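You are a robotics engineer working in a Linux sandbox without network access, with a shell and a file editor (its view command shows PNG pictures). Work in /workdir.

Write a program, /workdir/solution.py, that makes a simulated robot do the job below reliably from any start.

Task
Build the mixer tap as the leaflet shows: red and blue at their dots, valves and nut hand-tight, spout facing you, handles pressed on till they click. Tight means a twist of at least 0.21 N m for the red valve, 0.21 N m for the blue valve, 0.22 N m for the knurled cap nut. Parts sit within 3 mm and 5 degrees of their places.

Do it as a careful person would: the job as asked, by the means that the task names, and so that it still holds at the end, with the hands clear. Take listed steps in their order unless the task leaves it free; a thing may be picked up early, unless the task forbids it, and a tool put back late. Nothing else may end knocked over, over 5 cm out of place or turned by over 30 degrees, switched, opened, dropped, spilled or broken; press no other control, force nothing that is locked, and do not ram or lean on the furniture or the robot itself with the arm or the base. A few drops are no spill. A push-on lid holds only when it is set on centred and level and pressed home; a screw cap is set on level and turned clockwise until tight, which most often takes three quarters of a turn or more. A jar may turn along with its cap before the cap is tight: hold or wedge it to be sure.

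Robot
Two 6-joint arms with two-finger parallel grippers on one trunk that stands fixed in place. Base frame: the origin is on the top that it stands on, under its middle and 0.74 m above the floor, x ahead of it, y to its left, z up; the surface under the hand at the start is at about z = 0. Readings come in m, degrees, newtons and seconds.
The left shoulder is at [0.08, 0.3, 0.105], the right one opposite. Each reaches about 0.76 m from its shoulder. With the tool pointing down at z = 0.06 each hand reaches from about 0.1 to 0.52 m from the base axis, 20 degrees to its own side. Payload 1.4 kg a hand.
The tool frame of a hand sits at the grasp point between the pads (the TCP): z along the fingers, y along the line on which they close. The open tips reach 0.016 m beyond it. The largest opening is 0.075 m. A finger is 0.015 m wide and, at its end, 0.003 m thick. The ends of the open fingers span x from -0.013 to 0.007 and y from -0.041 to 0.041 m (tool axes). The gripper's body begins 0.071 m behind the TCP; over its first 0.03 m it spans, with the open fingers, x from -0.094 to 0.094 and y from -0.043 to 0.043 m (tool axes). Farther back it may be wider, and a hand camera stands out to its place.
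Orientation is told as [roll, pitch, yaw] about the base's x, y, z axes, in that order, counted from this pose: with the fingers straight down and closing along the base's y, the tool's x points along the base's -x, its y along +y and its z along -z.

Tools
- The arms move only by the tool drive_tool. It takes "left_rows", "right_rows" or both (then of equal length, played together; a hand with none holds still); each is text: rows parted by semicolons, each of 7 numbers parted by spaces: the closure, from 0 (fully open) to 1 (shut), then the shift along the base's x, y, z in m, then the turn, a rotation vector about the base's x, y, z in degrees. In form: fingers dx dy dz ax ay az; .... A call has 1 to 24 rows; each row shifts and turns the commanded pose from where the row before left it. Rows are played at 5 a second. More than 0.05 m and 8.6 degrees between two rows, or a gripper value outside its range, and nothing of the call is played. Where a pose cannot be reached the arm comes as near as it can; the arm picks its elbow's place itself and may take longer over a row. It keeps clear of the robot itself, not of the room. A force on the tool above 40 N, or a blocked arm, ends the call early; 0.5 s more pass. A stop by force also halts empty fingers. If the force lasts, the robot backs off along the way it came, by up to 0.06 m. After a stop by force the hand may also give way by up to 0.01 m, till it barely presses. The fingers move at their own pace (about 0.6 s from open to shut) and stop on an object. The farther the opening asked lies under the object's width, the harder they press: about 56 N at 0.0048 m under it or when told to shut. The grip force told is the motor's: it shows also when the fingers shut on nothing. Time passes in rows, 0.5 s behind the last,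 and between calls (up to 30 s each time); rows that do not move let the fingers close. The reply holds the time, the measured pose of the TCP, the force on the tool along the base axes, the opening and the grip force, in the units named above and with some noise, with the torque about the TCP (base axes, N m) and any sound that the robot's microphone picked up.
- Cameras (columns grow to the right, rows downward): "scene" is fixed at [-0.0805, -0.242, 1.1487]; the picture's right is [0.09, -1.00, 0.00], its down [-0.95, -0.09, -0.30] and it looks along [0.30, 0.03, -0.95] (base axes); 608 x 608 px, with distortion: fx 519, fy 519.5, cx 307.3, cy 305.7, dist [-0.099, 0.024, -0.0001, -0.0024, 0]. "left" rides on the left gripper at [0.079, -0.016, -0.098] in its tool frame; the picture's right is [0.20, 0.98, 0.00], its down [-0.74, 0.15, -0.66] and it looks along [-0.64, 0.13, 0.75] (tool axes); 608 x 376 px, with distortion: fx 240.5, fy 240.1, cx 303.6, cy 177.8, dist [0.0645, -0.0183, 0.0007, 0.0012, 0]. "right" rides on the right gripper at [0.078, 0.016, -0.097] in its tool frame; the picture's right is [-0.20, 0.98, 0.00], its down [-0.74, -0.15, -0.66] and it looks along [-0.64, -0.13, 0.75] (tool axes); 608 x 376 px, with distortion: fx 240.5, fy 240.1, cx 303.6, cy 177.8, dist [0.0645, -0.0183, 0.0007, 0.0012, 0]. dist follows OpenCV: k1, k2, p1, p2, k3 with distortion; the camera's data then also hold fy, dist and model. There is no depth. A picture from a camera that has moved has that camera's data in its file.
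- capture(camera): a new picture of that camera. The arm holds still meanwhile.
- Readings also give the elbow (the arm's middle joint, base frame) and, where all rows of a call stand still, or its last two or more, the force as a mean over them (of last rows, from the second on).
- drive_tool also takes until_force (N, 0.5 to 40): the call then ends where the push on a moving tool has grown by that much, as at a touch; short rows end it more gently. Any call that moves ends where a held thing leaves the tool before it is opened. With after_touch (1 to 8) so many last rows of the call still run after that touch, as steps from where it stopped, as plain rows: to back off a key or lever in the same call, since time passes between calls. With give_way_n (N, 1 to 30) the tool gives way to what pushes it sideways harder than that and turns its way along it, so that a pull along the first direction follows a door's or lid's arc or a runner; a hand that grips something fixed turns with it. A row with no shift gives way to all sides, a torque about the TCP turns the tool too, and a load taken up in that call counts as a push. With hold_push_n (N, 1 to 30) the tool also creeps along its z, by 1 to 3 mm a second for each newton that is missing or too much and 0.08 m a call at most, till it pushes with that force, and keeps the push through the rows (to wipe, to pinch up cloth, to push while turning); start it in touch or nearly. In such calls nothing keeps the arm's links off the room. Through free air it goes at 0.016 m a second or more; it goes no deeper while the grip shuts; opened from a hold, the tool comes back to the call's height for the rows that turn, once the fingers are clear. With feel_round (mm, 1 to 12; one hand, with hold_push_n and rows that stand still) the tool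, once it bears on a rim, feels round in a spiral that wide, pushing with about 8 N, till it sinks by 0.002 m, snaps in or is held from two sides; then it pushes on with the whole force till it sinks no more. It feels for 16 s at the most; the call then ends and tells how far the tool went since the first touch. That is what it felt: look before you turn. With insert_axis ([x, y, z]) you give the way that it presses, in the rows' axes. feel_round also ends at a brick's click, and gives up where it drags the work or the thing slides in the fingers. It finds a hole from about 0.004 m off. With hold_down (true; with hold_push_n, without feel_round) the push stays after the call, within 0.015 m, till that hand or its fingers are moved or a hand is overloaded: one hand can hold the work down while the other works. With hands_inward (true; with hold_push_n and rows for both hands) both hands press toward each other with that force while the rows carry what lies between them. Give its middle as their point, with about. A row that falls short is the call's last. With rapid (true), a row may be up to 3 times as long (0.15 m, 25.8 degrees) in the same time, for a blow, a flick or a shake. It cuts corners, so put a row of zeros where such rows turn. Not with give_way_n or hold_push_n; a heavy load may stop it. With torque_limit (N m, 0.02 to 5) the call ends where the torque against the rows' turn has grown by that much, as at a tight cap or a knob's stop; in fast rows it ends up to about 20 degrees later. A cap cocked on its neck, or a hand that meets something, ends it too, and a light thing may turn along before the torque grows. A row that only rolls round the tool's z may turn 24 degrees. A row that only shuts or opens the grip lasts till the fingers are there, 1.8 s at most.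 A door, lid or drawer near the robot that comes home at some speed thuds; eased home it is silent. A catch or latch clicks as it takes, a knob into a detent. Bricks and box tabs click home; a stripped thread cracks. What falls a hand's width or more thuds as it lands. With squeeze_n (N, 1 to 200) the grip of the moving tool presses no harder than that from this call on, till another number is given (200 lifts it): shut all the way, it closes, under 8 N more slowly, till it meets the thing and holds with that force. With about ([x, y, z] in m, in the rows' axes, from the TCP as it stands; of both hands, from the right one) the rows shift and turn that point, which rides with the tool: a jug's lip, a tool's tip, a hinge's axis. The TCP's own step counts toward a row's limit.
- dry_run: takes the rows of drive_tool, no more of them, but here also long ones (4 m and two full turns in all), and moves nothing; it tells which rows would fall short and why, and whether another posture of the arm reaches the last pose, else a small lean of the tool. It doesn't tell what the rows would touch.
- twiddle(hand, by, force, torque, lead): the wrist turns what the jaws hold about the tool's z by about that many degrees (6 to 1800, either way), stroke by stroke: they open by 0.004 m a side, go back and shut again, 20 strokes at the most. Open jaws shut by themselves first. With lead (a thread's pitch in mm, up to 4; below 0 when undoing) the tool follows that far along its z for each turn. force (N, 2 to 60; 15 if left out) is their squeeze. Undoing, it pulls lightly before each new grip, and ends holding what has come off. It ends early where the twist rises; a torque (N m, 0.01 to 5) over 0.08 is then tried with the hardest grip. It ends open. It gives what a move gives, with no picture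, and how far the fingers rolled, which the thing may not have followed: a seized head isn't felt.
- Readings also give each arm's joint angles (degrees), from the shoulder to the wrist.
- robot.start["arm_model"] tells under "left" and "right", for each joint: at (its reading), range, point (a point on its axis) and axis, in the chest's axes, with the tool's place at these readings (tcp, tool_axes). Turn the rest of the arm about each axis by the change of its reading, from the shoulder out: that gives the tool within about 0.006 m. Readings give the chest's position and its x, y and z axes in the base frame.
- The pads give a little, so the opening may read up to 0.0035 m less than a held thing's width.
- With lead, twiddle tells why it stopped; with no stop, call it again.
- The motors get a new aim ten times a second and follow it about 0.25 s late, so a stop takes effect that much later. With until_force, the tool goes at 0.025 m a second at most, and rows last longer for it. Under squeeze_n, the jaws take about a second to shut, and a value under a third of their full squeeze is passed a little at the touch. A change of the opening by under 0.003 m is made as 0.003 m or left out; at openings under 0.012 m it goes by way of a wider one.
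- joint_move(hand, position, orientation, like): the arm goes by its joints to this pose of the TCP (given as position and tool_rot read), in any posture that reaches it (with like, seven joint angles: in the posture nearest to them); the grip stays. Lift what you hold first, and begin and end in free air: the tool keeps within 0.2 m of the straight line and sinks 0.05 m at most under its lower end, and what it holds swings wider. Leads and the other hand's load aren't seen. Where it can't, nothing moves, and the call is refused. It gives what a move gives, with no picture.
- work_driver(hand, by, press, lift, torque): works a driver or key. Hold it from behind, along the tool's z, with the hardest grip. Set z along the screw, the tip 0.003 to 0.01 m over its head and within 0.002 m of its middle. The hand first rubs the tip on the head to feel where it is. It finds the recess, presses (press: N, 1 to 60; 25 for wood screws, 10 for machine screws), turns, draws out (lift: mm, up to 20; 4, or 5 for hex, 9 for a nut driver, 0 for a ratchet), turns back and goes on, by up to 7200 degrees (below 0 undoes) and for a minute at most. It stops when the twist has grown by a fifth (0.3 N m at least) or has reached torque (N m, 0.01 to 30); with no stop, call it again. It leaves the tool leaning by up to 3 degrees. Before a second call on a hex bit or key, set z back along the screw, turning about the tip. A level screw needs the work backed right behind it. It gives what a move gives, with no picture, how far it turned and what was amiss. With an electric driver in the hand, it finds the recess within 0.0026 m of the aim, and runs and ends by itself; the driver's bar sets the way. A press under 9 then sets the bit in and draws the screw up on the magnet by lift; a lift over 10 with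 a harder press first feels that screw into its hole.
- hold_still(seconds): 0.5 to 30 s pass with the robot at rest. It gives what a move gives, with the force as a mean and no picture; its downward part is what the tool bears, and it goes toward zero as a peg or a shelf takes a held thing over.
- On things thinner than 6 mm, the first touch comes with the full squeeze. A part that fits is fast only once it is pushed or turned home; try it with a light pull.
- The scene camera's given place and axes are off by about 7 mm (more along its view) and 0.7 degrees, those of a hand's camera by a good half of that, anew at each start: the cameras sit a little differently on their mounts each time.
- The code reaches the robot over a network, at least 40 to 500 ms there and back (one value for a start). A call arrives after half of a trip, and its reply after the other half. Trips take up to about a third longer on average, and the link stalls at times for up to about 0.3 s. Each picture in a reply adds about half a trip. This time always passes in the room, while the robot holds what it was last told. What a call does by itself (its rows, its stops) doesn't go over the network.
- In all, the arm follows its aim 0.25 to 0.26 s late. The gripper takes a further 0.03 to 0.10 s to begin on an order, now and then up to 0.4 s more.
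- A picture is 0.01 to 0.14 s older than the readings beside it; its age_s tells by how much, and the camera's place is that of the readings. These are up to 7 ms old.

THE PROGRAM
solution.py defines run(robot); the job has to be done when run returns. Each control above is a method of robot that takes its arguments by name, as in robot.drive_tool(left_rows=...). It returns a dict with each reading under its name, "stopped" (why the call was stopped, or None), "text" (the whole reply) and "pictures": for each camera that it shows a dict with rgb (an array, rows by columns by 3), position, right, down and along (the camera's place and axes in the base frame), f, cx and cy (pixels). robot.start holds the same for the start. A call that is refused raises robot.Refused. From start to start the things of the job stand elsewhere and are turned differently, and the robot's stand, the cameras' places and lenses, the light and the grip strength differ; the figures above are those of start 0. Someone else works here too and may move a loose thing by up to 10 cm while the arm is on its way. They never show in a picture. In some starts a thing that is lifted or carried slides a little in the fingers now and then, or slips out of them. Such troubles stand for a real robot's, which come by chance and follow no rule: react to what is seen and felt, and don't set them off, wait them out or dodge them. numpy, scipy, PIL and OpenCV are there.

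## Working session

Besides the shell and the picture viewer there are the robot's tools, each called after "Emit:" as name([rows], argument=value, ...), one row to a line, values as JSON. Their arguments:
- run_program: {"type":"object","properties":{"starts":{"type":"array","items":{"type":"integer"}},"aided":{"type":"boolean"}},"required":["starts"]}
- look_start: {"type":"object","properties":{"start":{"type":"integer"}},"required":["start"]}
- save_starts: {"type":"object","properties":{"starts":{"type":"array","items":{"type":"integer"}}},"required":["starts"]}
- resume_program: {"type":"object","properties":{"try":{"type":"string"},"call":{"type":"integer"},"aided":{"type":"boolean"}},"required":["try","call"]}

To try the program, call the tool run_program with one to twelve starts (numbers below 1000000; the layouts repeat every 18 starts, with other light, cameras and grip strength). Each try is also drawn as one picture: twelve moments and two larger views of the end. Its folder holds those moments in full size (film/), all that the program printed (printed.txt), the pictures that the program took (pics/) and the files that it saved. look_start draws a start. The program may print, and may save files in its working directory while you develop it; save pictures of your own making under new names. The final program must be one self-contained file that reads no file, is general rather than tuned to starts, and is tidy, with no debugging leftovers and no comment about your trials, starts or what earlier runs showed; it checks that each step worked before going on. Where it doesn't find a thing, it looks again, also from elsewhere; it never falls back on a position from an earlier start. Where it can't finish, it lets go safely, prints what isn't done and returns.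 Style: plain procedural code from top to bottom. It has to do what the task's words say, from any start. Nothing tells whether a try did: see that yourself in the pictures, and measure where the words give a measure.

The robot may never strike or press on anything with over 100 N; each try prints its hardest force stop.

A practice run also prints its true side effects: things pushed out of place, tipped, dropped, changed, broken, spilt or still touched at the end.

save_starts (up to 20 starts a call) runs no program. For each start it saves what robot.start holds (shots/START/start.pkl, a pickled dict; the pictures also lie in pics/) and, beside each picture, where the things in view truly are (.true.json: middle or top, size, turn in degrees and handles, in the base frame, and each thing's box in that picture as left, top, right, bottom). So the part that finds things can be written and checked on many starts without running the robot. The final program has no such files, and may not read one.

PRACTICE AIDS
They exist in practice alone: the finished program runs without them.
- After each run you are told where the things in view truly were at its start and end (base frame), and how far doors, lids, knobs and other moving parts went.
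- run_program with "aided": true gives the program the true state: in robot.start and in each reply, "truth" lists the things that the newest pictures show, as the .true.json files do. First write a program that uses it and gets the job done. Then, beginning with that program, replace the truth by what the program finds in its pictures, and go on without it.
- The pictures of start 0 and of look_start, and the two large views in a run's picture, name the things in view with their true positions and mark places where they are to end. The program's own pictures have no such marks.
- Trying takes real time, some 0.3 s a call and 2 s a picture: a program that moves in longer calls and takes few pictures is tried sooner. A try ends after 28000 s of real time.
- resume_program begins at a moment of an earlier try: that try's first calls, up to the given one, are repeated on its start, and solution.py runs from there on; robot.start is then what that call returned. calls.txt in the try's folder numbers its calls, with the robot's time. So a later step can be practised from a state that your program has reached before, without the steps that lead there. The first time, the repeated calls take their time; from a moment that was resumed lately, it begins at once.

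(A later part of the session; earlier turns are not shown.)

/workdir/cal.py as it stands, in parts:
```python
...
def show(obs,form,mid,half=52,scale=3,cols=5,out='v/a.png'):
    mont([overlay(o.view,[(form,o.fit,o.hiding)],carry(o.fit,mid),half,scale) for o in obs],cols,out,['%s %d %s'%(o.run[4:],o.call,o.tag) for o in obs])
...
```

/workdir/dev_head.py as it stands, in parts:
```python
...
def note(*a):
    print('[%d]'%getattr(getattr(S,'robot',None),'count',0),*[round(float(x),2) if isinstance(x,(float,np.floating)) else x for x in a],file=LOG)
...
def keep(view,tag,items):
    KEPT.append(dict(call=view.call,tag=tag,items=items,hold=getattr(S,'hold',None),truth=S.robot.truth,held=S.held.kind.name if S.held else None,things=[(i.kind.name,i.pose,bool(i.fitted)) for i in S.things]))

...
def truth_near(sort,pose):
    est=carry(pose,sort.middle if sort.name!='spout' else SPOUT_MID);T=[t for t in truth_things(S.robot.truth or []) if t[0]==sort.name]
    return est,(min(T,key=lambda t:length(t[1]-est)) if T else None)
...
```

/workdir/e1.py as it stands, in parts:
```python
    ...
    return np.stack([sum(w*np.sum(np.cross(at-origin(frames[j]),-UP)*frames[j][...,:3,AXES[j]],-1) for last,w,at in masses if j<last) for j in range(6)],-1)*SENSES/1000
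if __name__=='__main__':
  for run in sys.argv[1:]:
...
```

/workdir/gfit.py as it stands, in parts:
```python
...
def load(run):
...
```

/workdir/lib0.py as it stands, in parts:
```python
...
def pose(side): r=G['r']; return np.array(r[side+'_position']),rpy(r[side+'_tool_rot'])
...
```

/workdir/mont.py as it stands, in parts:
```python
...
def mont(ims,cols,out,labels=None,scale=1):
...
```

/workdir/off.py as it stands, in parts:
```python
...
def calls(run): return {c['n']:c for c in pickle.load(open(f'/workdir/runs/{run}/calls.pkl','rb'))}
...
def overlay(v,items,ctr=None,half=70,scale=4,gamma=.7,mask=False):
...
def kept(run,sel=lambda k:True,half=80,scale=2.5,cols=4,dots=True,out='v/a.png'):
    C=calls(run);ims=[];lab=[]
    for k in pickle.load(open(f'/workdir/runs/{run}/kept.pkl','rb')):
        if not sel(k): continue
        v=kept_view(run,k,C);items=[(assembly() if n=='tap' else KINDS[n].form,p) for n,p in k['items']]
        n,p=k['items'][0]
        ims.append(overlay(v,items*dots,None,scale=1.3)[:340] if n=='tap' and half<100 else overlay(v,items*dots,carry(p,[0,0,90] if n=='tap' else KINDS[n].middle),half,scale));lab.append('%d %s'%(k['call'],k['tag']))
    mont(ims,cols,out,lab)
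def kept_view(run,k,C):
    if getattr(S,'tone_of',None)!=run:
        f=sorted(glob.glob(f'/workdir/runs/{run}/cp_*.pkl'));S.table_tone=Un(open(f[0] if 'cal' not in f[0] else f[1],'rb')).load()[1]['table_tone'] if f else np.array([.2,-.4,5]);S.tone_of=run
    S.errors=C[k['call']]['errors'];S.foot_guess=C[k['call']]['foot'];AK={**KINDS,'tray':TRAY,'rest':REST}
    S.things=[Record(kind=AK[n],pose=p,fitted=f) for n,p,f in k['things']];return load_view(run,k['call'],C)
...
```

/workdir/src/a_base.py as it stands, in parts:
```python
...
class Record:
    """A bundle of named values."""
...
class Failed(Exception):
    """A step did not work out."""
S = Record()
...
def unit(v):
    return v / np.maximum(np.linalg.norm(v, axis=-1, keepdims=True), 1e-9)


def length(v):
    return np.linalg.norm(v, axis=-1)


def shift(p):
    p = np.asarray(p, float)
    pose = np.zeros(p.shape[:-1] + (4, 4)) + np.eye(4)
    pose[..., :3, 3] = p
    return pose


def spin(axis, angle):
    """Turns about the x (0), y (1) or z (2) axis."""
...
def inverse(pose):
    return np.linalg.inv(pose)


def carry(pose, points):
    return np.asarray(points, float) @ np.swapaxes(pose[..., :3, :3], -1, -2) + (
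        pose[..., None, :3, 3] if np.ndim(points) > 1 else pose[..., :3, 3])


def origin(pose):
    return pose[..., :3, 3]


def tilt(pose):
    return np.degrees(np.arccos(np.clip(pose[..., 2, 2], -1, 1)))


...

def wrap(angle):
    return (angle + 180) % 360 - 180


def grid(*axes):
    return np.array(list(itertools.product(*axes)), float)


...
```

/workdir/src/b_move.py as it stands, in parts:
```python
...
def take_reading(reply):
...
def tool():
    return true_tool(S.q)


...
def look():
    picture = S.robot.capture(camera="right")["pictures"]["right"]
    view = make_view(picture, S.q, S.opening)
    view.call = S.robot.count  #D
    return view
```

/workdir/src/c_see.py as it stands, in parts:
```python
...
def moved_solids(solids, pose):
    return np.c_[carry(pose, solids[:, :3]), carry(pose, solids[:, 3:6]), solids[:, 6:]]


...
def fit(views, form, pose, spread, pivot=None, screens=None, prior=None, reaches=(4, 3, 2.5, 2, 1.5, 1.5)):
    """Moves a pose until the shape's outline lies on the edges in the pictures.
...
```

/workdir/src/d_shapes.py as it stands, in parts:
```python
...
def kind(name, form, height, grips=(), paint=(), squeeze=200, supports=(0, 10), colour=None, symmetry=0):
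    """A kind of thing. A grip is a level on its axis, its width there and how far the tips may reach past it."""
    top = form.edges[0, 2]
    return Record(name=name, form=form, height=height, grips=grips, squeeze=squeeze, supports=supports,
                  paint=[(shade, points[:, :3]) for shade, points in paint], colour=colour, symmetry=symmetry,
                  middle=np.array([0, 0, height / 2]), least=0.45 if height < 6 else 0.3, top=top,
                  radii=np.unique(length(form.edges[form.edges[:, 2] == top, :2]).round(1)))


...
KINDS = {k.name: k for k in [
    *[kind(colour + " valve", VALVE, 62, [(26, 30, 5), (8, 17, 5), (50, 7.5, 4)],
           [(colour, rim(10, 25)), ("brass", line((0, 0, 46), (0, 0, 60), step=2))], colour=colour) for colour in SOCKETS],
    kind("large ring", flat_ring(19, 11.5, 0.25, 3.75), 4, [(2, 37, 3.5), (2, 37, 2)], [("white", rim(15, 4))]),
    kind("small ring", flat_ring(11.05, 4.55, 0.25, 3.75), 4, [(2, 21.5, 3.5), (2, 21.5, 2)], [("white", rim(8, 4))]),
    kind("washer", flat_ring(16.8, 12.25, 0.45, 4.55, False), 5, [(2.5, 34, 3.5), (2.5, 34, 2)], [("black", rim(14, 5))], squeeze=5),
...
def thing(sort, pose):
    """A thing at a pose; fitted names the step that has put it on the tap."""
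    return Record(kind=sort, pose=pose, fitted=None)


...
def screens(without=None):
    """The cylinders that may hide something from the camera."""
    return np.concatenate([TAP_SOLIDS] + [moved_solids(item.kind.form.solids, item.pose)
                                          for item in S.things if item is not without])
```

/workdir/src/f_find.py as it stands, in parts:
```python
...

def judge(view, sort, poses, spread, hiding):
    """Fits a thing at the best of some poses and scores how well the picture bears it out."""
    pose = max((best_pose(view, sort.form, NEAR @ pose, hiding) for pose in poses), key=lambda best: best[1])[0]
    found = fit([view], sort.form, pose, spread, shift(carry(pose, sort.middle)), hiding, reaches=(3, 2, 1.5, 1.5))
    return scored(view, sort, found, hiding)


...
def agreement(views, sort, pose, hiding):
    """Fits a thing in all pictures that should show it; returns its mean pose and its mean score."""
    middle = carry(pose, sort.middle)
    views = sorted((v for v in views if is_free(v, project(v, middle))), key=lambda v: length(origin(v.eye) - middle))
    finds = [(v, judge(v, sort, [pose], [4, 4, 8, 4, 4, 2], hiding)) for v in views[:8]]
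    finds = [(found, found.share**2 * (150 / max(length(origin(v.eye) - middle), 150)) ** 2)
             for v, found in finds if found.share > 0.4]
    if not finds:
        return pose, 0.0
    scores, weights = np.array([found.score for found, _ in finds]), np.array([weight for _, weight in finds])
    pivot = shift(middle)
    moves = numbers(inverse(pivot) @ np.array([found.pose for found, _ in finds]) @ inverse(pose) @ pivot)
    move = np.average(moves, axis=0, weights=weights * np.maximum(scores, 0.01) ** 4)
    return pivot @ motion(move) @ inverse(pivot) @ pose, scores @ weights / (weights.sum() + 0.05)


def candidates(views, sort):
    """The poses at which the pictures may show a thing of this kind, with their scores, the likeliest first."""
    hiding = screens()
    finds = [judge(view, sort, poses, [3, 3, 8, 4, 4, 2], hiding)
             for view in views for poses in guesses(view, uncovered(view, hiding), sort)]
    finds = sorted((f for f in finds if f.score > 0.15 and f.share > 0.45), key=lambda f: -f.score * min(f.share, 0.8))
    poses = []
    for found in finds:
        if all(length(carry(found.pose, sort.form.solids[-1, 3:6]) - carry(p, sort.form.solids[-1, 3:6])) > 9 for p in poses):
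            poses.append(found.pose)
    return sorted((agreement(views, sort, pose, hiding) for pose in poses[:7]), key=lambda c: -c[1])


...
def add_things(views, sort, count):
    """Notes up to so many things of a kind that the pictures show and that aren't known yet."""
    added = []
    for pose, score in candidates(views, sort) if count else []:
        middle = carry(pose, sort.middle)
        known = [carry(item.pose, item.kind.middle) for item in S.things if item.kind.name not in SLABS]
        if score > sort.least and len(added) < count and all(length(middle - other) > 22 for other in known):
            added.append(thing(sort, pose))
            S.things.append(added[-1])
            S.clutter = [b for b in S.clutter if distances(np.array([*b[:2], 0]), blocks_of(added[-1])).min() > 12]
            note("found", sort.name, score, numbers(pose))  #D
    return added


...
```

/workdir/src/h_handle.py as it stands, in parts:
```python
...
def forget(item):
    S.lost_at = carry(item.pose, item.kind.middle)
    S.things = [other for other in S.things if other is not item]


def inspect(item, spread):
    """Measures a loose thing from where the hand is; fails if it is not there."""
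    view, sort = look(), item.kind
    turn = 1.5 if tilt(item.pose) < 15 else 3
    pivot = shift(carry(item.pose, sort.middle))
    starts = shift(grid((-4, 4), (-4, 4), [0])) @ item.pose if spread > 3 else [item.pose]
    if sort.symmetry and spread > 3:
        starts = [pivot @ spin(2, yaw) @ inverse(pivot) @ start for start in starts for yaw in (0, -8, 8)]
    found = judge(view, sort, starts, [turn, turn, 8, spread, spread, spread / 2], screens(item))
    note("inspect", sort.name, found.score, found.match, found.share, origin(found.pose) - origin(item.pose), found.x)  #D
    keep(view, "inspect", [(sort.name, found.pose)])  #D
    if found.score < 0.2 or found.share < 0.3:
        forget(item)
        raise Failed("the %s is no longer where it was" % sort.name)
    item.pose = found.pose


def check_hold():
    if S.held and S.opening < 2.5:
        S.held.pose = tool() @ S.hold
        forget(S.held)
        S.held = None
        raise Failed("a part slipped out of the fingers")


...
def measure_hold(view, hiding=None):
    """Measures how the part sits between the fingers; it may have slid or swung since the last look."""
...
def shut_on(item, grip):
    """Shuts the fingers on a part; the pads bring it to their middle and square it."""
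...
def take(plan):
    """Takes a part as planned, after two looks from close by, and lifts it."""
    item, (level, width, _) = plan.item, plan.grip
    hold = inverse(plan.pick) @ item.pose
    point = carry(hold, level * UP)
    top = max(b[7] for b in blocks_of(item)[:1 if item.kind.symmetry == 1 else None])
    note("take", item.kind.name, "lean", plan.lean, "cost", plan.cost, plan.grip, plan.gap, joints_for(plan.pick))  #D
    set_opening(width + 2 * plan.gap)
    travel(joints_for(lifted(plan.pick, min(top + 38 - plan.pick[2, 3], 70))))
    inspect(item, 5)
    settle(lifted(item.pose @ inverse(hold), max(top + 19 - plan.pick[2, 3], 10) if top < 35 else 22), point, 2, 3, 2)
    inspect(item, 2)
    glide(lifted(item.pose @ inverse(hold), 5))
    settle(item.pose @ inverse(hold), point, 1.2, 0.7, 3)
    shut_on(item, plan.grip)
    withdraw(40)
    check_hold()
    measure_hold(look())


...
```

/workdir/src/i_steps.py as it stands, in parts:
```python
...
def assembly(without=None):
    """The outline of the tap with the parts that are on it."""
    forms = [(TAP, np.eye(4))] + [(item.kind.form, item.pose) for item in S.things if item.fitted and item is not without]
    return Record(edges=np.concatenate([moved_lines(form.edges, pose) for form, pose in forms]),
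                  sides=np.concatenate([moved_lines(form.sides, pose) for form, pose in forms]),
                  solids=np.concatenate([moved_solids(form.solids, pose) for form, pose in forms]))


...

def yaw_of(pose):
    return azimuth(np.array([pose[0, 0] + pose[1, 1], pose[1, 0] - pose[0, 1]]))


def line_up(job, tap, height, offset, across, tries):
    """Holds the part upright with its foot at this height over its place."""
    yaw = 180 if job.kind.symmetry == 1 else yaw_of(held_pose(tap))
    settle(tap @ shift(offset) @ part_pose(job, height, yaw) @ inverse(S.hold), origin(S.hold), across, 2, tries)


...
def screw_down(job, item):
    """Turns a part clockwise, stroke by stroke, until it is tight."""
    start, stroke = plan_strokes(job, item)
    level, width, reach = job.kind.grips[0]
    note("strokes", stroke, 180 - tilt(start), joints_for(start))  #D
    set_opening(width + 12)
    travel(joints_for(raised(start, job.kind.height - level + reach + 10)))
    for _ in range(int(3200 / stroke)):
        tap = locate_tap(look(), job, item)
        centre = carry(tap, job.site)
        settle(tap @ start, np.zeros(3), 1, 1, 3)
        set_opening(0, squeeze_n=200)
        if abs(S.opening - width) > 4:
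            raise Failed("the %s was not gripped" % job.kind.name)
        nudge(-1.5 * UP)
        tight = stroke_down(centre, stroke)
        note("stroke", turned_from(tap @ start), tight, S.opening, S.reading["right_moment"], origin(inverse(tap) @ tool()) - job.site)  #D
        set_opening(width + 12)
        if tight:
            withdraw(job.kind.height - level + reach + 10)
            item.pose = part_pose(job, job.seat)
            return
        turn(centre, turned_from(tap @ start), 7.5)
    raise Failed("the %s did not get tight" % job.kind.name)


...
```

View /workdir/v/a.png

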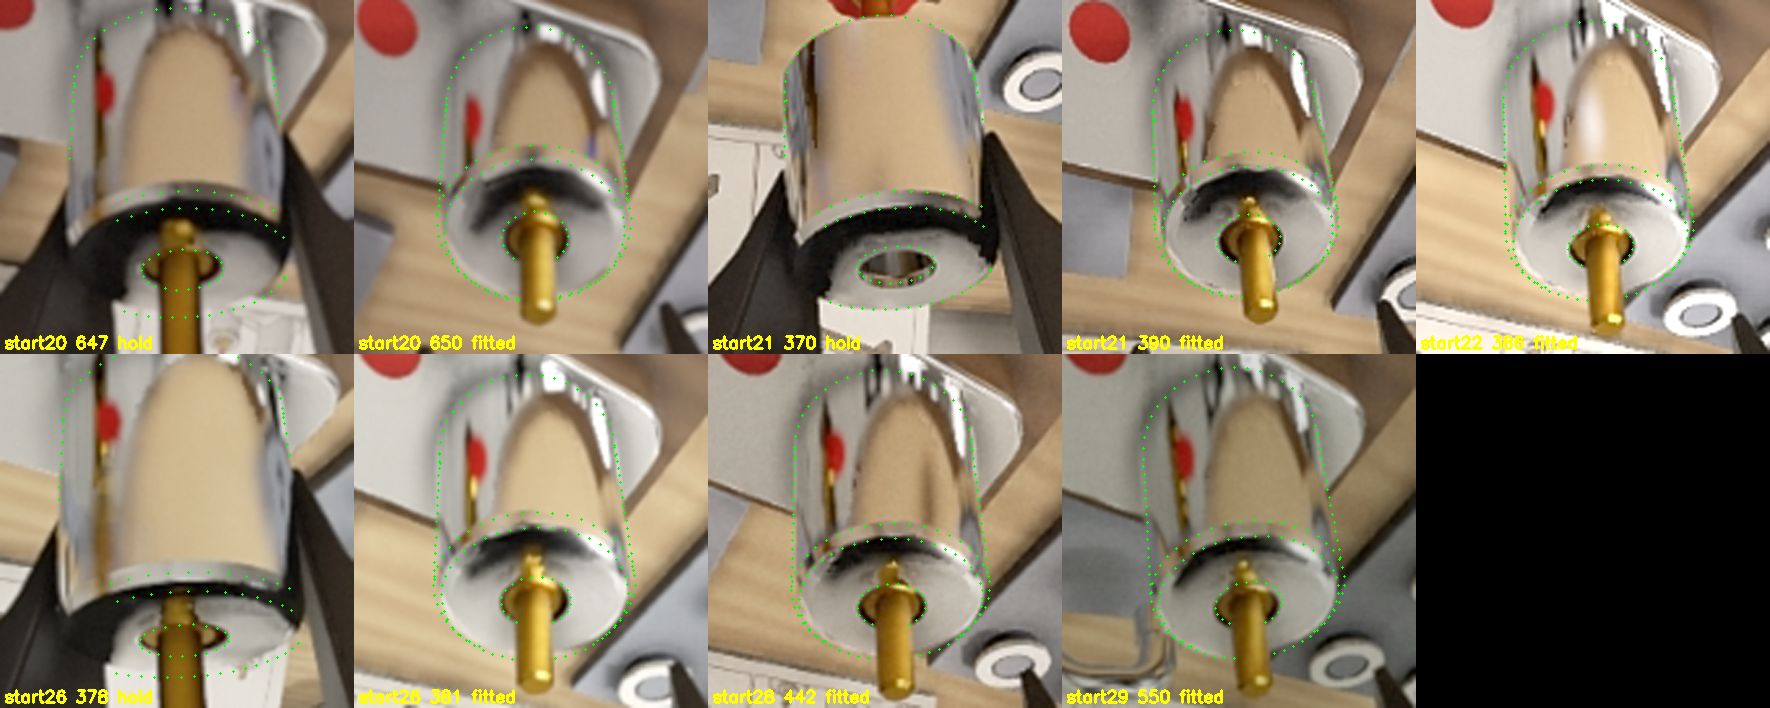

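```bash
cd /workdir; cat > mv.py <<'E'
import pickle,glob,sys,numpy as np
for f in sorted(glob.glob(f'runs/{sys.argv[1]}*/calls.pkl')):
    C=pickle.load(open(f,'rb'));known={};out=[];hand=[]
    for c in C:
        r=c['reply']
        if 'right_position' in r: hand.append((c['n'],np.array(r['right_position'])*1e3))
        if 'left the tool' in (r.get('stopped') or ''): out.append('%d LEFT TOOL open %.0f'%(c['n'],r['right_opening']*1e3))
        if 'heard' in r.get('text','') and 'snap' not in r['text']: out.append('%d %s'%(c['n'],[l for l in r['text'].split('\n') if 'heard' in l]))
        for t in r.get('truth') or []:
            p=np.array(t['centre'])*1e3;L=known.setdefault(t['name'],[])
            if all(np.linalg.norm(p-q)>6 for q in L):
                if c['n']>60 and L and min(np.linalg.norm(p-h) for n,h in hand[-400:])>32 and p[2]<55: out.append('%d %s now %s tilt %d'%(c['n'],t['name'],p.round(),t['tilt']))
                L.append(p)
    print(f.split('/')[1],out)
E
python mv.py 025 | cut -c1-420; for s in 18 20 21 22 23 24 26 28 29 30 31; do python - <<E
import re
prev='';o=[]
for l in open('/workdir/runs/025_start$s/log.txt'):
    if 'gripped' in l: k=0
    if 'peck ' in l or 'settle' in l and 0: k=9
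    m=re.match(r'\[(\d+)\] hold (.*?) ([\d.]+) [\d.]+ \[(.*)\]',l)
    if m:
        k+=1;x=[float(v) for v in m.group(4).split()]
        if 1<k<9 and (abs(x[1])>4 or abs(x[3])>1.5): o.append('%s %s(%d) %.0f° %.1f %.1f'%(m.group(1),m.group(2),k,x[1],x[3],x[5]))
print($s,o[:9])
E
done
```

```text
025_start18 []
025_start20 ['739 large white ring now [459.  15.  52.] tilt 8', '739 large white ring now [461. -48.  46.] tilt 8', '739 grey parts board now [362. -18.  30.] tilt 8', '741 grey parts board now [190.  -1.  50.] tilt 15', '743 large white ring now [182.  51.  20.] tilt 0', '743 large white ring now [224.   2.  20.] tilt 0', '743 grey parts board now [127. -37.  11.] tilt 0', '800 small white ring now [108. -36.  12.]
025_start21 []
025_start22 []
025_start23 []
025_start24 []
025_start26 []
025_start27 []
025_start28 []
025_start29 ['89 blue valve now [337.  58.  16.] tilt 90', '108 blue valve now [325.  61.  15.] tilt 111', '110 blue valve now [315.  55.  16.] tilt 90', '128 blue valve now [312.  61.  15.] tilt 112', '129 blue valve now [297.  61.  15.] tilt 90', '149 blue valve now [284.  62.  37.] tilt 92']
025_start30 []
025_start31 ['131 LEFT TOOL open 7']
18 []
20 ['116 washer(3) 0° 4.5 2.4', '345 blue valve(3) -7° -1.1 0.3', '493 shroud(2) -7° -0.1 -0.1', '621 shroud(2) 6° 2.6 -3.9', '624 shroud(3) 3° -1.6 -4.2', '665 shroud(3) 3° -1.6 -2.4', '742 small ring(2) -7° 3.0 -0.9', '807 small ring(3) 4° -0.7 -0.0']
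21 ['402 shroud(2) -5° 0.8 -0.4', '405 shroud(3) 4° -0.7 0.1', '492 small ring(2) -5° -3.8 0.3']
22 ['115 washer(3) -1° 5.9 1.8', '633 large ring(2) 13° -2.3 0.1', '638 large ring(3) -14° 2.5 0.1', '850 red handle(3) 4° -2.9 0.9']
23 ['353 shroud(3) 20° 7.6 5.3']
24 []
26 ['493 large ring(2) 5° -1.0 0.3', '496 large ring(3) -14° 4.3 -1.7']
28 ['119 washer(3) -12° 2.0 0.2', '534 small ring(3) -2° -4.1 0.4']
29 ['562 shroud(2) 9° 3.8 -3.0', '566 shroud(3) 1° -2.1 -5.4', '671 small ring(2) 18° -2.5 -0.2', '828 large ring(2) 10° -1.4 0.5', '831 large ring(3) -10° 1.5 0.2', '1035 red handle(2) -4° -0.8 -1.4']
30 []
31 ['134 red valve(2) -3° 10.0 0.9', '136 red valve(3) -4° 9.9 0.5', '138 red valve(4) -3° 10.0 0.7', '140 red valve(5) -3° 10.0 1.0', '142 red valve(6) -3° 10.0 1.1', '144 red valve(7) -4° 10.1 1.0', '146 red valve(8) -4° 10.1 1.1']
```

```bash
cd /workdir; cat > hb.py <<'E'
# replays looks before and after each grip against the truth
exec(open('/workdir/off.py').read())
def episodes(run,names):
    C=calls(run);K=pickle.load(open(f'runs/{run}/kept.pkl','rb'));taps={k['call']:k['items'][0][1] for k in K if k['tag']=='tap'};E=[];last=None
    for k in K:
        if k['tag'] not in ('inspect','hold'): continue
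        if k['tag']=='inspect' and (last!='inspect' or len(E[-1])==2): E.append([])
        last=k['tag'];k['tap']=taps.get(k['call'])
        if E: E[-1].append(k)
    return C,[e for e in E if len(e)>2 and (not names or e[0]['items'][0][0].endswith(names))]
def replay(run,names):
    global LOG,look,set_opening,keep,check_hold
    LOG=io.StringIO();keep=lambda *a:0;check_hold=lambda:0;C,E=episodes(run,names);out=[]
    for e in E:
        sort=KINDS[e[0]['items'][0][0]];item=None
        for j,k in enumerate(e):
            v=kept_view(run,k,C);S.robot=Record(truth=k['truth'],count=k['call']);look=lambda:v;ok='';hid=None
            me=min((i for i in S.things if i.kind is sort),key=lambda i:length(origin(i.pose)-origin(k['items'][0][1])))
            if item is None: item=me;item.pose=grounded(sort,item.pose);S.held=None
            else: S.things=[item if i is me else i for i in S.things]
            item.fitted=False
            try:
                if j<2: inspect(item,j==0);P=item.pose
                else:
                    if j==2:
                        g=max(n for n,c in C.items() if n<k['call'] and 'squeeze_n' in c['kw']);take_reading(C[g-1]['reply']);set_opening=lambda *a,**kw:take_reading(C[g]['reply'])
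                        shut_on(item,min(sort.grips,key=lambda r:abs(r[1]-C[g]['reply']['right_opening']*1e3)));v=kept_view(run,k,C);S.things=[item if i.kind is sort and np.allclose(i.pose,me.pose) else i for i in S.things]
                    hid=None if k['tap'] is None else moved_solids(assembly(item).solids,k['tap']);measure_hold(v,hid);P=v.tool@S.hold
            except Failed: ok='FAILED';P=item.pose if j<2 or not S.held else v.tool@S.hold
            T=np.eye(4) if k['tap'] is None else k['tap'];est,t=truth_near(sort,inverse(T)@P)
            if t: out.append(dict(run=run,call=k['call'],j=j,name=sort.name,e=est-t[1],tilt=tilt(inverse(T)@P),true=t[3],depth=(est-t[1])@unit(est-origin(inverse(T)@v.eye)),tap=k['tap'] is not None,ok=ok,line=LOG.getvalue().split('\n')[-2].split(sort.name)[-1],im=overlay(v,[(sort.form,P,hid)],carry(P,sort.middle),50 if sort.height<6 else 75,3.2 if sort.height<6 else 2.1)))
            if ok and j<3: break
    return out
if __name__=='__main__':
    import multiprocessing as mp,re
    runs=sorted(r.split('/')[-1] for p in sys.argv[1].split(',') for r in glob.glob('runs/%s*'%p));names=tuple(sys.argv[2].split(',')) if len(sys.argv)>2 and sys.argv[2] else None
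    lim=float(sys.argv[3]) if len(sys.argv)>3 else 2.2
    with mp.Pool(2) as p: R=sum(p.starmap(replay,[(r,names) for r in runs]),[])
    for n in dict.fromkeys(r['name'] if 'ring' in r['name'] else r['name'].split()[-1] for r in R):
        for lab,sel in (('look2',lambda r:r['j']==1),('attap',lambda r:r['tap'])):
            Q=[r for r in R if r['name'].endswith(n) and sel(r)]
            if Q:
                x=np.array([[length(r['e'][:2]),r['e'][2],r['depth'],r['tilt']-r['true']] for r in Q])
                print('%-10s %s n %d xy med %.1f p90 %.1f max %.1f | z %.1f sd %.1f | depth %.1f sd %.1f | tilt sd %.1f | failed %d'%(n,lab,len(x),*np.percentile(x[:,0],[50,90,100]),np.median(x[:,1]),x[:,1].std(),np.median(x[:,2]),x[:,2].std(),x[:,3].std(),sum(bool(r['ok']) for r in Q)))
    bad=[r for r in R if r['ok'] or (r['tap'] and (length(r['e'][:2])>lim or abs(r['tilt']-r['true'])>5))];seen={};show=[]
    for r in bad:
        k=(r['run'],r['name']);seen[k]=seen.get(k,0)+1
        if seen[k]<=2: show.append(r)
    for r in show[:15]: print(r['run'][-2:],r['call'],r['j'],r['name'],r['e'].round(1),'%.0f/%d'%(r['tilt'],r['true']),re.sub(' +',' ',r['line']),r['ok'])
    if show: mont([r['im'] for r in show[:15]],5,'v/a.png',['%s %d'%(r['run'][-2:],r['call']) for r in show[:15]])
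E
python - <<'E'
s=open('/workdir/src/h_handle.py').read()
a=s.index('def inspect');b=s.index('def check_hold')
s=s[:a]+'''def inspect(item, first):
    """Measures a loose thing from where the hand is; fails if it is not there."""
    view, sort = look(), item.kind
    pivot, starts = shift(carry(item.pose, sort.middle)), [item.pose]
    if first:
        starts = [shift(near) @ pivot @ spin(2, yaw) @ inverse(pivot) @ item.pose
                  for near in grid((-4, 4), (-4, 4), [0]) for yaw in ((0, -8, 8) if sort.symmetry else [0])]
    found = judge(view, sort, starts, 5 if first else 2, screens(item))
    note("inspect", sort.name, found.score, found.edges, found.match, found.share, origin(found.pose) - origin(item.pose), found.x)  #D
    keep(view, "inspect", [(sort.name, found.pose)])  #D
    if found.share < 0.3 or not (found.score > 0.2 or found.edges > (0.5 if first else 0.3)):
        forget(item)
        raise Failed("the %s is no longer where it was" % sort.name)
    item.pose = found.pose


'''+s[b:]
s=s.replace("inspect(item, 5)","inspect(item, True)").replace("inspect(item, 2)","inspect(item, False)")
open('/workdir/src/h_handle.py','w').write(s)
s=open('/workdir/src/f_find.py').read()
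s=s.replace('''def judge(view, sort, poses, spread, hiding):
    """Fits a thing at the best of some poses and scores how well the picture bears it out."""
''','''def grounded(sort, pose):
    """A standing part of chrome, whose outline tells little of its distance, set on what it stands on."""
    level = min(sort.supports, key=lambda support: abs(support - pose[2, 3]))
    if sort.shiny and tilt(pose) < 12 and pose[2, 3] < level + 8:
        return shift([pose[0, 3], pose[1, 3], level]) @ spin(2, yaw_of(pose))
    return pose


def judge(view, sort, poses, across, hiding):
    """Fits a thing at the best of some poses and scores how well the picture bears it out."""
''').replace('''    found = fit([view], sort.form, pose, spread, shift(carry(pose, sort.middle)), hiding, reaches=(3, 2, 1.5, 1.5))''',
'''    lean, up = (0.2, 0.15) if sort.shiny and tilt(pose) < 12 else (3, across / 2)
    found = fit([view], sort.form, pose, [lean, lean, 8, across, across, up], shift(carry(pose, sort.middle)), hiding,
                reaches=(3, 2, 1.5, 1.5))''').replace("[pose], [4, 4, 8, 4, 4, 2], hiding","[pose], 4, hiding").replace("poses, [3, 3, 8, 4, 4, 2], hiding","poses, 4, hiding")
s=s.replace("added.append(thing(sort, pose))","added.append(thing(sort, grounded(sort, pose)))")
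open('/workdir/src/f_find.py','w').write(s)
s=open('/workdir/src/i_steps.py').read()
a=s.index('def yaw_of');b=s.index('def line_up');y=s[a:b];s=s[:a]+s[b:];open('/workdir/src/i_steps.py','w').write(s)
s=open('/workdir/src/a_base.py').read()
s=s.replace('def wrap(',y+'def wrap(');open('/workdir/src/a_base.py','w').write(s)
s=open('/workdir/src/d_shapes.py').read()
s=s.replace("top=top,\n",'top=top,\n                  shiny=name.endswith(("shroud", "spout", "nut", "handle")),\n')
open('/workdir/src/d_shapes.py','w').write(s)
E
export OMP_NUM_THREADS=1 OPENBLAS_NUM_THREADS=1; time python hb.py 025 shroud | cut -c1-170
```

```text
shroud     look2 n 15 xy med 0.8 p90 2.3 max 3.9 | z 0.1 sd 0.1 | depth 0.0 sd 1.0 | tilt sd 0.1 | failed 0
shroud     attap n 65 xy med 0.7 p90 2.7 max 4.8 | z -0.6 sd 1.1 | depth 0.4 sd 1.4 | tilt sd 2.8 | failed 0
20 508 5 shroud [ 2.8  0.6 -3.6] 17/19  0.66 0.71 [ -0.38 -21.5 0.3 8.18 -0.42 -0.04] 39.0 
21 387 5 shroud [ 3.1  2.  -1.7] 5/1  0.48 0.65 [ 0.36 -3.72 -0.47 -1.6 -0.52 3.11] 43.3 
21 405 4 shroud [ 1.  -0.5 -1.2] 6/0  0.65 0.64 [-0.34 5.22 0.51 -0.61 -0.14 0.77] 42.9 
22 398 3 shroud [ 2.6 -0.  -2.2] 2/5  0.61 0.65 [ 0.07 2.48 -0.13 0.67 -0.34 3.01] 42.8 
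22 401 4 shroud [ 2.9  0.8 -2.2] 2/5  0.62 0.58 [-0.14 -0.5 0.25 -0.03 0.03 -0.3 ] 42.8 
26 378 5 shroud [ 2.6  1.1 -1.6] 3/0  0.45 0.7 [ 0.49 -0.33 -1.01 -1.45 -0.62 2.65] 42.7 
26 393 3 shroud [ 2.7  0.4 -2.5] 4/4  0.53 0.67 [-0.06 3.69 0.11 1.51 -0.1 0.43] 41.9 
29 474 3 shroud [0.1 0.8 1.1] 3/9  0.6 0.79 [-0.06 0.21 0.12 0.02 0.16 -0.31] 42.9 
29 532 9 shroud [ 0.1  0.5 -0.8] 1/6  0.68 0.81 [-0.1 -0.04 0.19 0. 0.03 0.12] 42.8 
real	0m9.397s
user	0m14.242s
sys	0m0.361s
```

```bash
cd /workdir; export OMP_NUM_THREADS=1 OPENBLAS_NUM_THREADS=1; sed -i "s|^def episodes|exec(os.environ.get('X',''))\ndef episodes|" hb.py
t(){ echo "$1"; X="KINDS['shroud'].form=$1" python hb.py 025 shroud | grep -E '^shroud' | cut -c1-170; }
t "shape([rim(7.7,46.4),rim(22.2,0)],[rod(22.2,0,43.5)],[rod(20,40,46.4)],[rim(20,46.4),rim(22.2,43.5)])"
t "shape([rim(7.7,46.4),rim(22.2,0)],[rod(22.0,0,43.5)],[rod(20,40,46.4)],[rim(20,46.4),rim(22.0,43.5)])"
t "shape([rim(7.7,46.4),rim(22.2,0),rim(22.1,42.8)],[rod(22.1,0,42.8)],[rod(20,40,46.4)],[rim(20,46.4)])"
t "shape([rim(7.7,46.4),rim(22.,0),rim(22.,42.5)],[rod(22.,0,42.5)],[rod(20.3,40,46.2)],[rim(20.3,46.2)])"
t "shape([rim(7.5,46.4),rim(22.,0),rim(22.,43.3)],[rod(22.,0,43.3)],[rod(20.3,40,46.2)],[rim(20.3,46.2)])"
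```

```text
shape([rim(7.7,46.4),rim(22.2,0)],[rod(22.2,0,43.5)],[rod(20,40,46.4)],[rim(20,46.4),rim(22.2,43.5)])
shroud     look2 n 15 xy med 0.9 p90 2.3 max 3.2 | z 0.1 sd 0.1 | depth 0.1 sd 0.8 | tilt sd 0.0 | failed 0
shroud     attap n 65 xy med 0.7 p90 1.2 max 5.2 | z -0.3 sd 1.1 | depth 0.2 sd 1.3 | tilt sd 2.2 | failed 0
shape([rim(7.7,46.4),rim(22.2,0)],[rod(22.0,0,43.5)],[rod(20,40,46.4)],[rim(20,46.4),rim(22.0,43.5)])
shroud     look2 n 15 xy med 0.9 p90 2.2 max 2.3 | z 0.2 sd 0.1 | depth -0.0 sd 0.7 | tilt sd 0.0 | failed 0
shroud     attap n 65 xy med 0.7 p90 2.4 max 7.9 | z -0.1 sd 1.5 | depth 0.1 sd 1.9 | tilt sd 3.2 | failed 0
shape([rim(7.7,46.4),rim(22.2,0),rim(22.1,42.8)],[rod(22.1,0,42.8)],[rod(20,40,46.4)],[rim(20,46.4)])
shroud     look2 n 15 xy med 1.3 p90 2.3 max 3.1 | z 0.1 sd 0.1 | depth 0.6 sd 0.8 | tilt sd 0.1 | failed 0
shroud     attap n 65 xy med 0.6 p90 2.1 max 5.3 | z -0.1 sd 1.4 | depth -0.1 sd 1.7 | tilt sd 1.9 | failed 0
shape([rim(7.7,46.4),rim(22.,0),rim(22.,42.5)],[rod(22.,0,42.5)],[rod(20.3,40,46.2)],[rim(20.3,46.2)])
shroud     look2 n 15 xy med 1.7 p90 2.9 max 3.7 | z 0.0 sd 0.1 | depth 0.8 sd 1.0 | tilt sd 0.1 | failed 0
shroud     attap n 65 xy med 0.8 p90 1.5 max 3.1 | z 0.0 sd 0.9 | depth -0.5 sd 1.2 | tilt sd 1.6 | failed 0
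shape([rim(7.5,46.4),rim(22.,0),rim(22.,43.3)],[rod(22.,0,43.3)],[rod(20.3,40,46.2)],[rim(20.3,46.2)])
shroud     look2 n 15 xy med 1.3 p90 2.3 max 2.7 | z 0.1 sd 0.1 | depth 0.2 sd 0.8 | tilt sd 0.1 | failed 0
shroud     attap n 65 xy med 1.0 p90 1.9 max 4.9 | z 0.1 sd 1.0 | depth -0.8 sd 1.4 | tilt sd 1.7 | failed 0
```

```bash
cd /workdir; export OMP_NUM_THREADS=1 OPENBLAS_NUM_THREADS=1; sed -i 's/^SHROUD = .*/SHROUD = shape([rim(7.7, 46.4), rim(22, 0), rim(22, 42.5)], [rod(22, 0, 42.5)], [rod(20.3, 40, 46.2)], [rim(20.3, 46.2)])/' src/d_shapes.py; sed -i 's/^    top = form.edges\[0, 2\]/    top = form.edges[0, 2]/; s/radii=np.unique(length(form.edges\[form.edges\[:, 2\] == top, :2\]).round(1)))/radii=np.unique(length(form.edges[abs(form.edges[:, 2] - top) < 0.5, :2]).round(1)))/' src/d_shapes.py; python hb.py 025 washer,ring | cut -c1-150
```

```text
washer     look2 n 20 xy med 0.9 p90 2.0 max 2.0 | z 0.5 sd 0.8 | depth -1.1 sd 0.7 | tilt sd 0.6 | failed 0
washer     attap n 74 xy med 0.7 p90 1.4 max 3.2 | z -0.5 sd 1.3 | depth 0.7 sd 1.0 | tilt sd 2.5 | failed 0
small ring look2 n 13 xy med 1.7 p90 2.6 max 13.7 | z -0.7 sd 3.8 | depth 1.4 sd 5.2 | tilt sd 11.7 | failed 0
small ring attap n 42 xy med 1.3 p90 3.8 max 5.5 | z -0.3 sd 1.6 | depth 1.3 sd 1.6 | tilt sd 8.7 | failed 0
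large ring look2 n 10 xy med 1.5 p90 2.6 max 2.6 | z -0.7 sd 1.0 | depth 0.8 sd 0.6 | tilt sd 0.4 | failed 0
large ring attap n 43 xy med 0.6 p90 2.0 max 3.7 | z 0.2 sd 0.8 | depth 0.2 sd 1.0 | tilt sd 2.6 | failed 0
20 122 5 washer [ 1.   0.8 -3.4] 9/0  0.7 0.66 [ 0.73 -8.37 -0.57 -3.26 -0.06 -0.81] 33.4 
20 216 13 washer [-2.2  0.3 -6.2] 4/1  0.76 0.82 [ 0.29 -4.4 -0.25 5.79 0.67 2.12] 32.9 
20 697 4 small ring [ 2.6  0.4 -1.4] 1/1  0.6 0.85 [ 0.01 -1.04 -0.02 -0.04 -0.08 0.14] 19.8 
20 704 5 small ring [ 2.5  0.2 -1.9] 0/1  0.72 0.93 [-0.14 0.82 0.16 0.08 -0.08 -0.05] 19.8 
21 492 3 small ring [3.6 0.8 1. ] 5/23  0.38 0.49 [-0.13 4.93 0.21 -0.19 -0.04 -0.21] 19.9 
21 495 4 small ring [3.9 0.1 0.3] 1/23  0.33 0.68 [-0. -1.57 0.01 -0. 0. -0.12] 19.9 
22 115 4 washer [-2.6 -1.9 -5.4] 2/1  0.75 0.73 [-0.05 -1.4 0.05 5.86 -0.28 1.63] 32.8 
22 633 3 large ring [1.8 0.6 3. ] 13/1  0.71 0.68 [ 0.06 13.07 -0.39 -2.33 -0.01 0.07] 35.1 
24 136 7 washer [-1.1  0.5 -1.7] 3/9  0.78 0.92 [ 0.09 -2.13 -0.09 1.02 0.25 -0.43] 32.8 
26 129 5 washer [-0.3 -0.2 -1.2] 7/1  0.78 0.9 [ 0.24 -7.37 -0.27 1.3 0.27 0.06] 33.7 
26 493 3 large ring [3.1 0.5 3.5] 6/15  0.61 0.73 [-0.22 5.52 2.2 -0.99 0.13 0.34] 36.4 
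26 496 4 large ring [ 0.2 -0.4 -0.8] 14/20  0.54 0.62 [ -0.15 -13.96 1.11 4.38 -0.95 -1.8 ] 36.4 
28 119 4 washer [-1.4  0.1 -1.6] 12/1  0.75 0.82 [ 0.67 -12.4 -0.55 2.05 0.61 0.16] 33.5 
28 126 5 washer [-1.8 -0.4 -1. ] 3/8  0.7 0.66 [ 0.07 -2.71 -0.04 -0.5 -0.01 -0.15] 33.5 
28 532 3 small ring [4.4 1.  2.2] 1/19  0.58 0.68 [ 0.01 0.85 0.57 -0.13 0.02 -0.33] 19.3 
```

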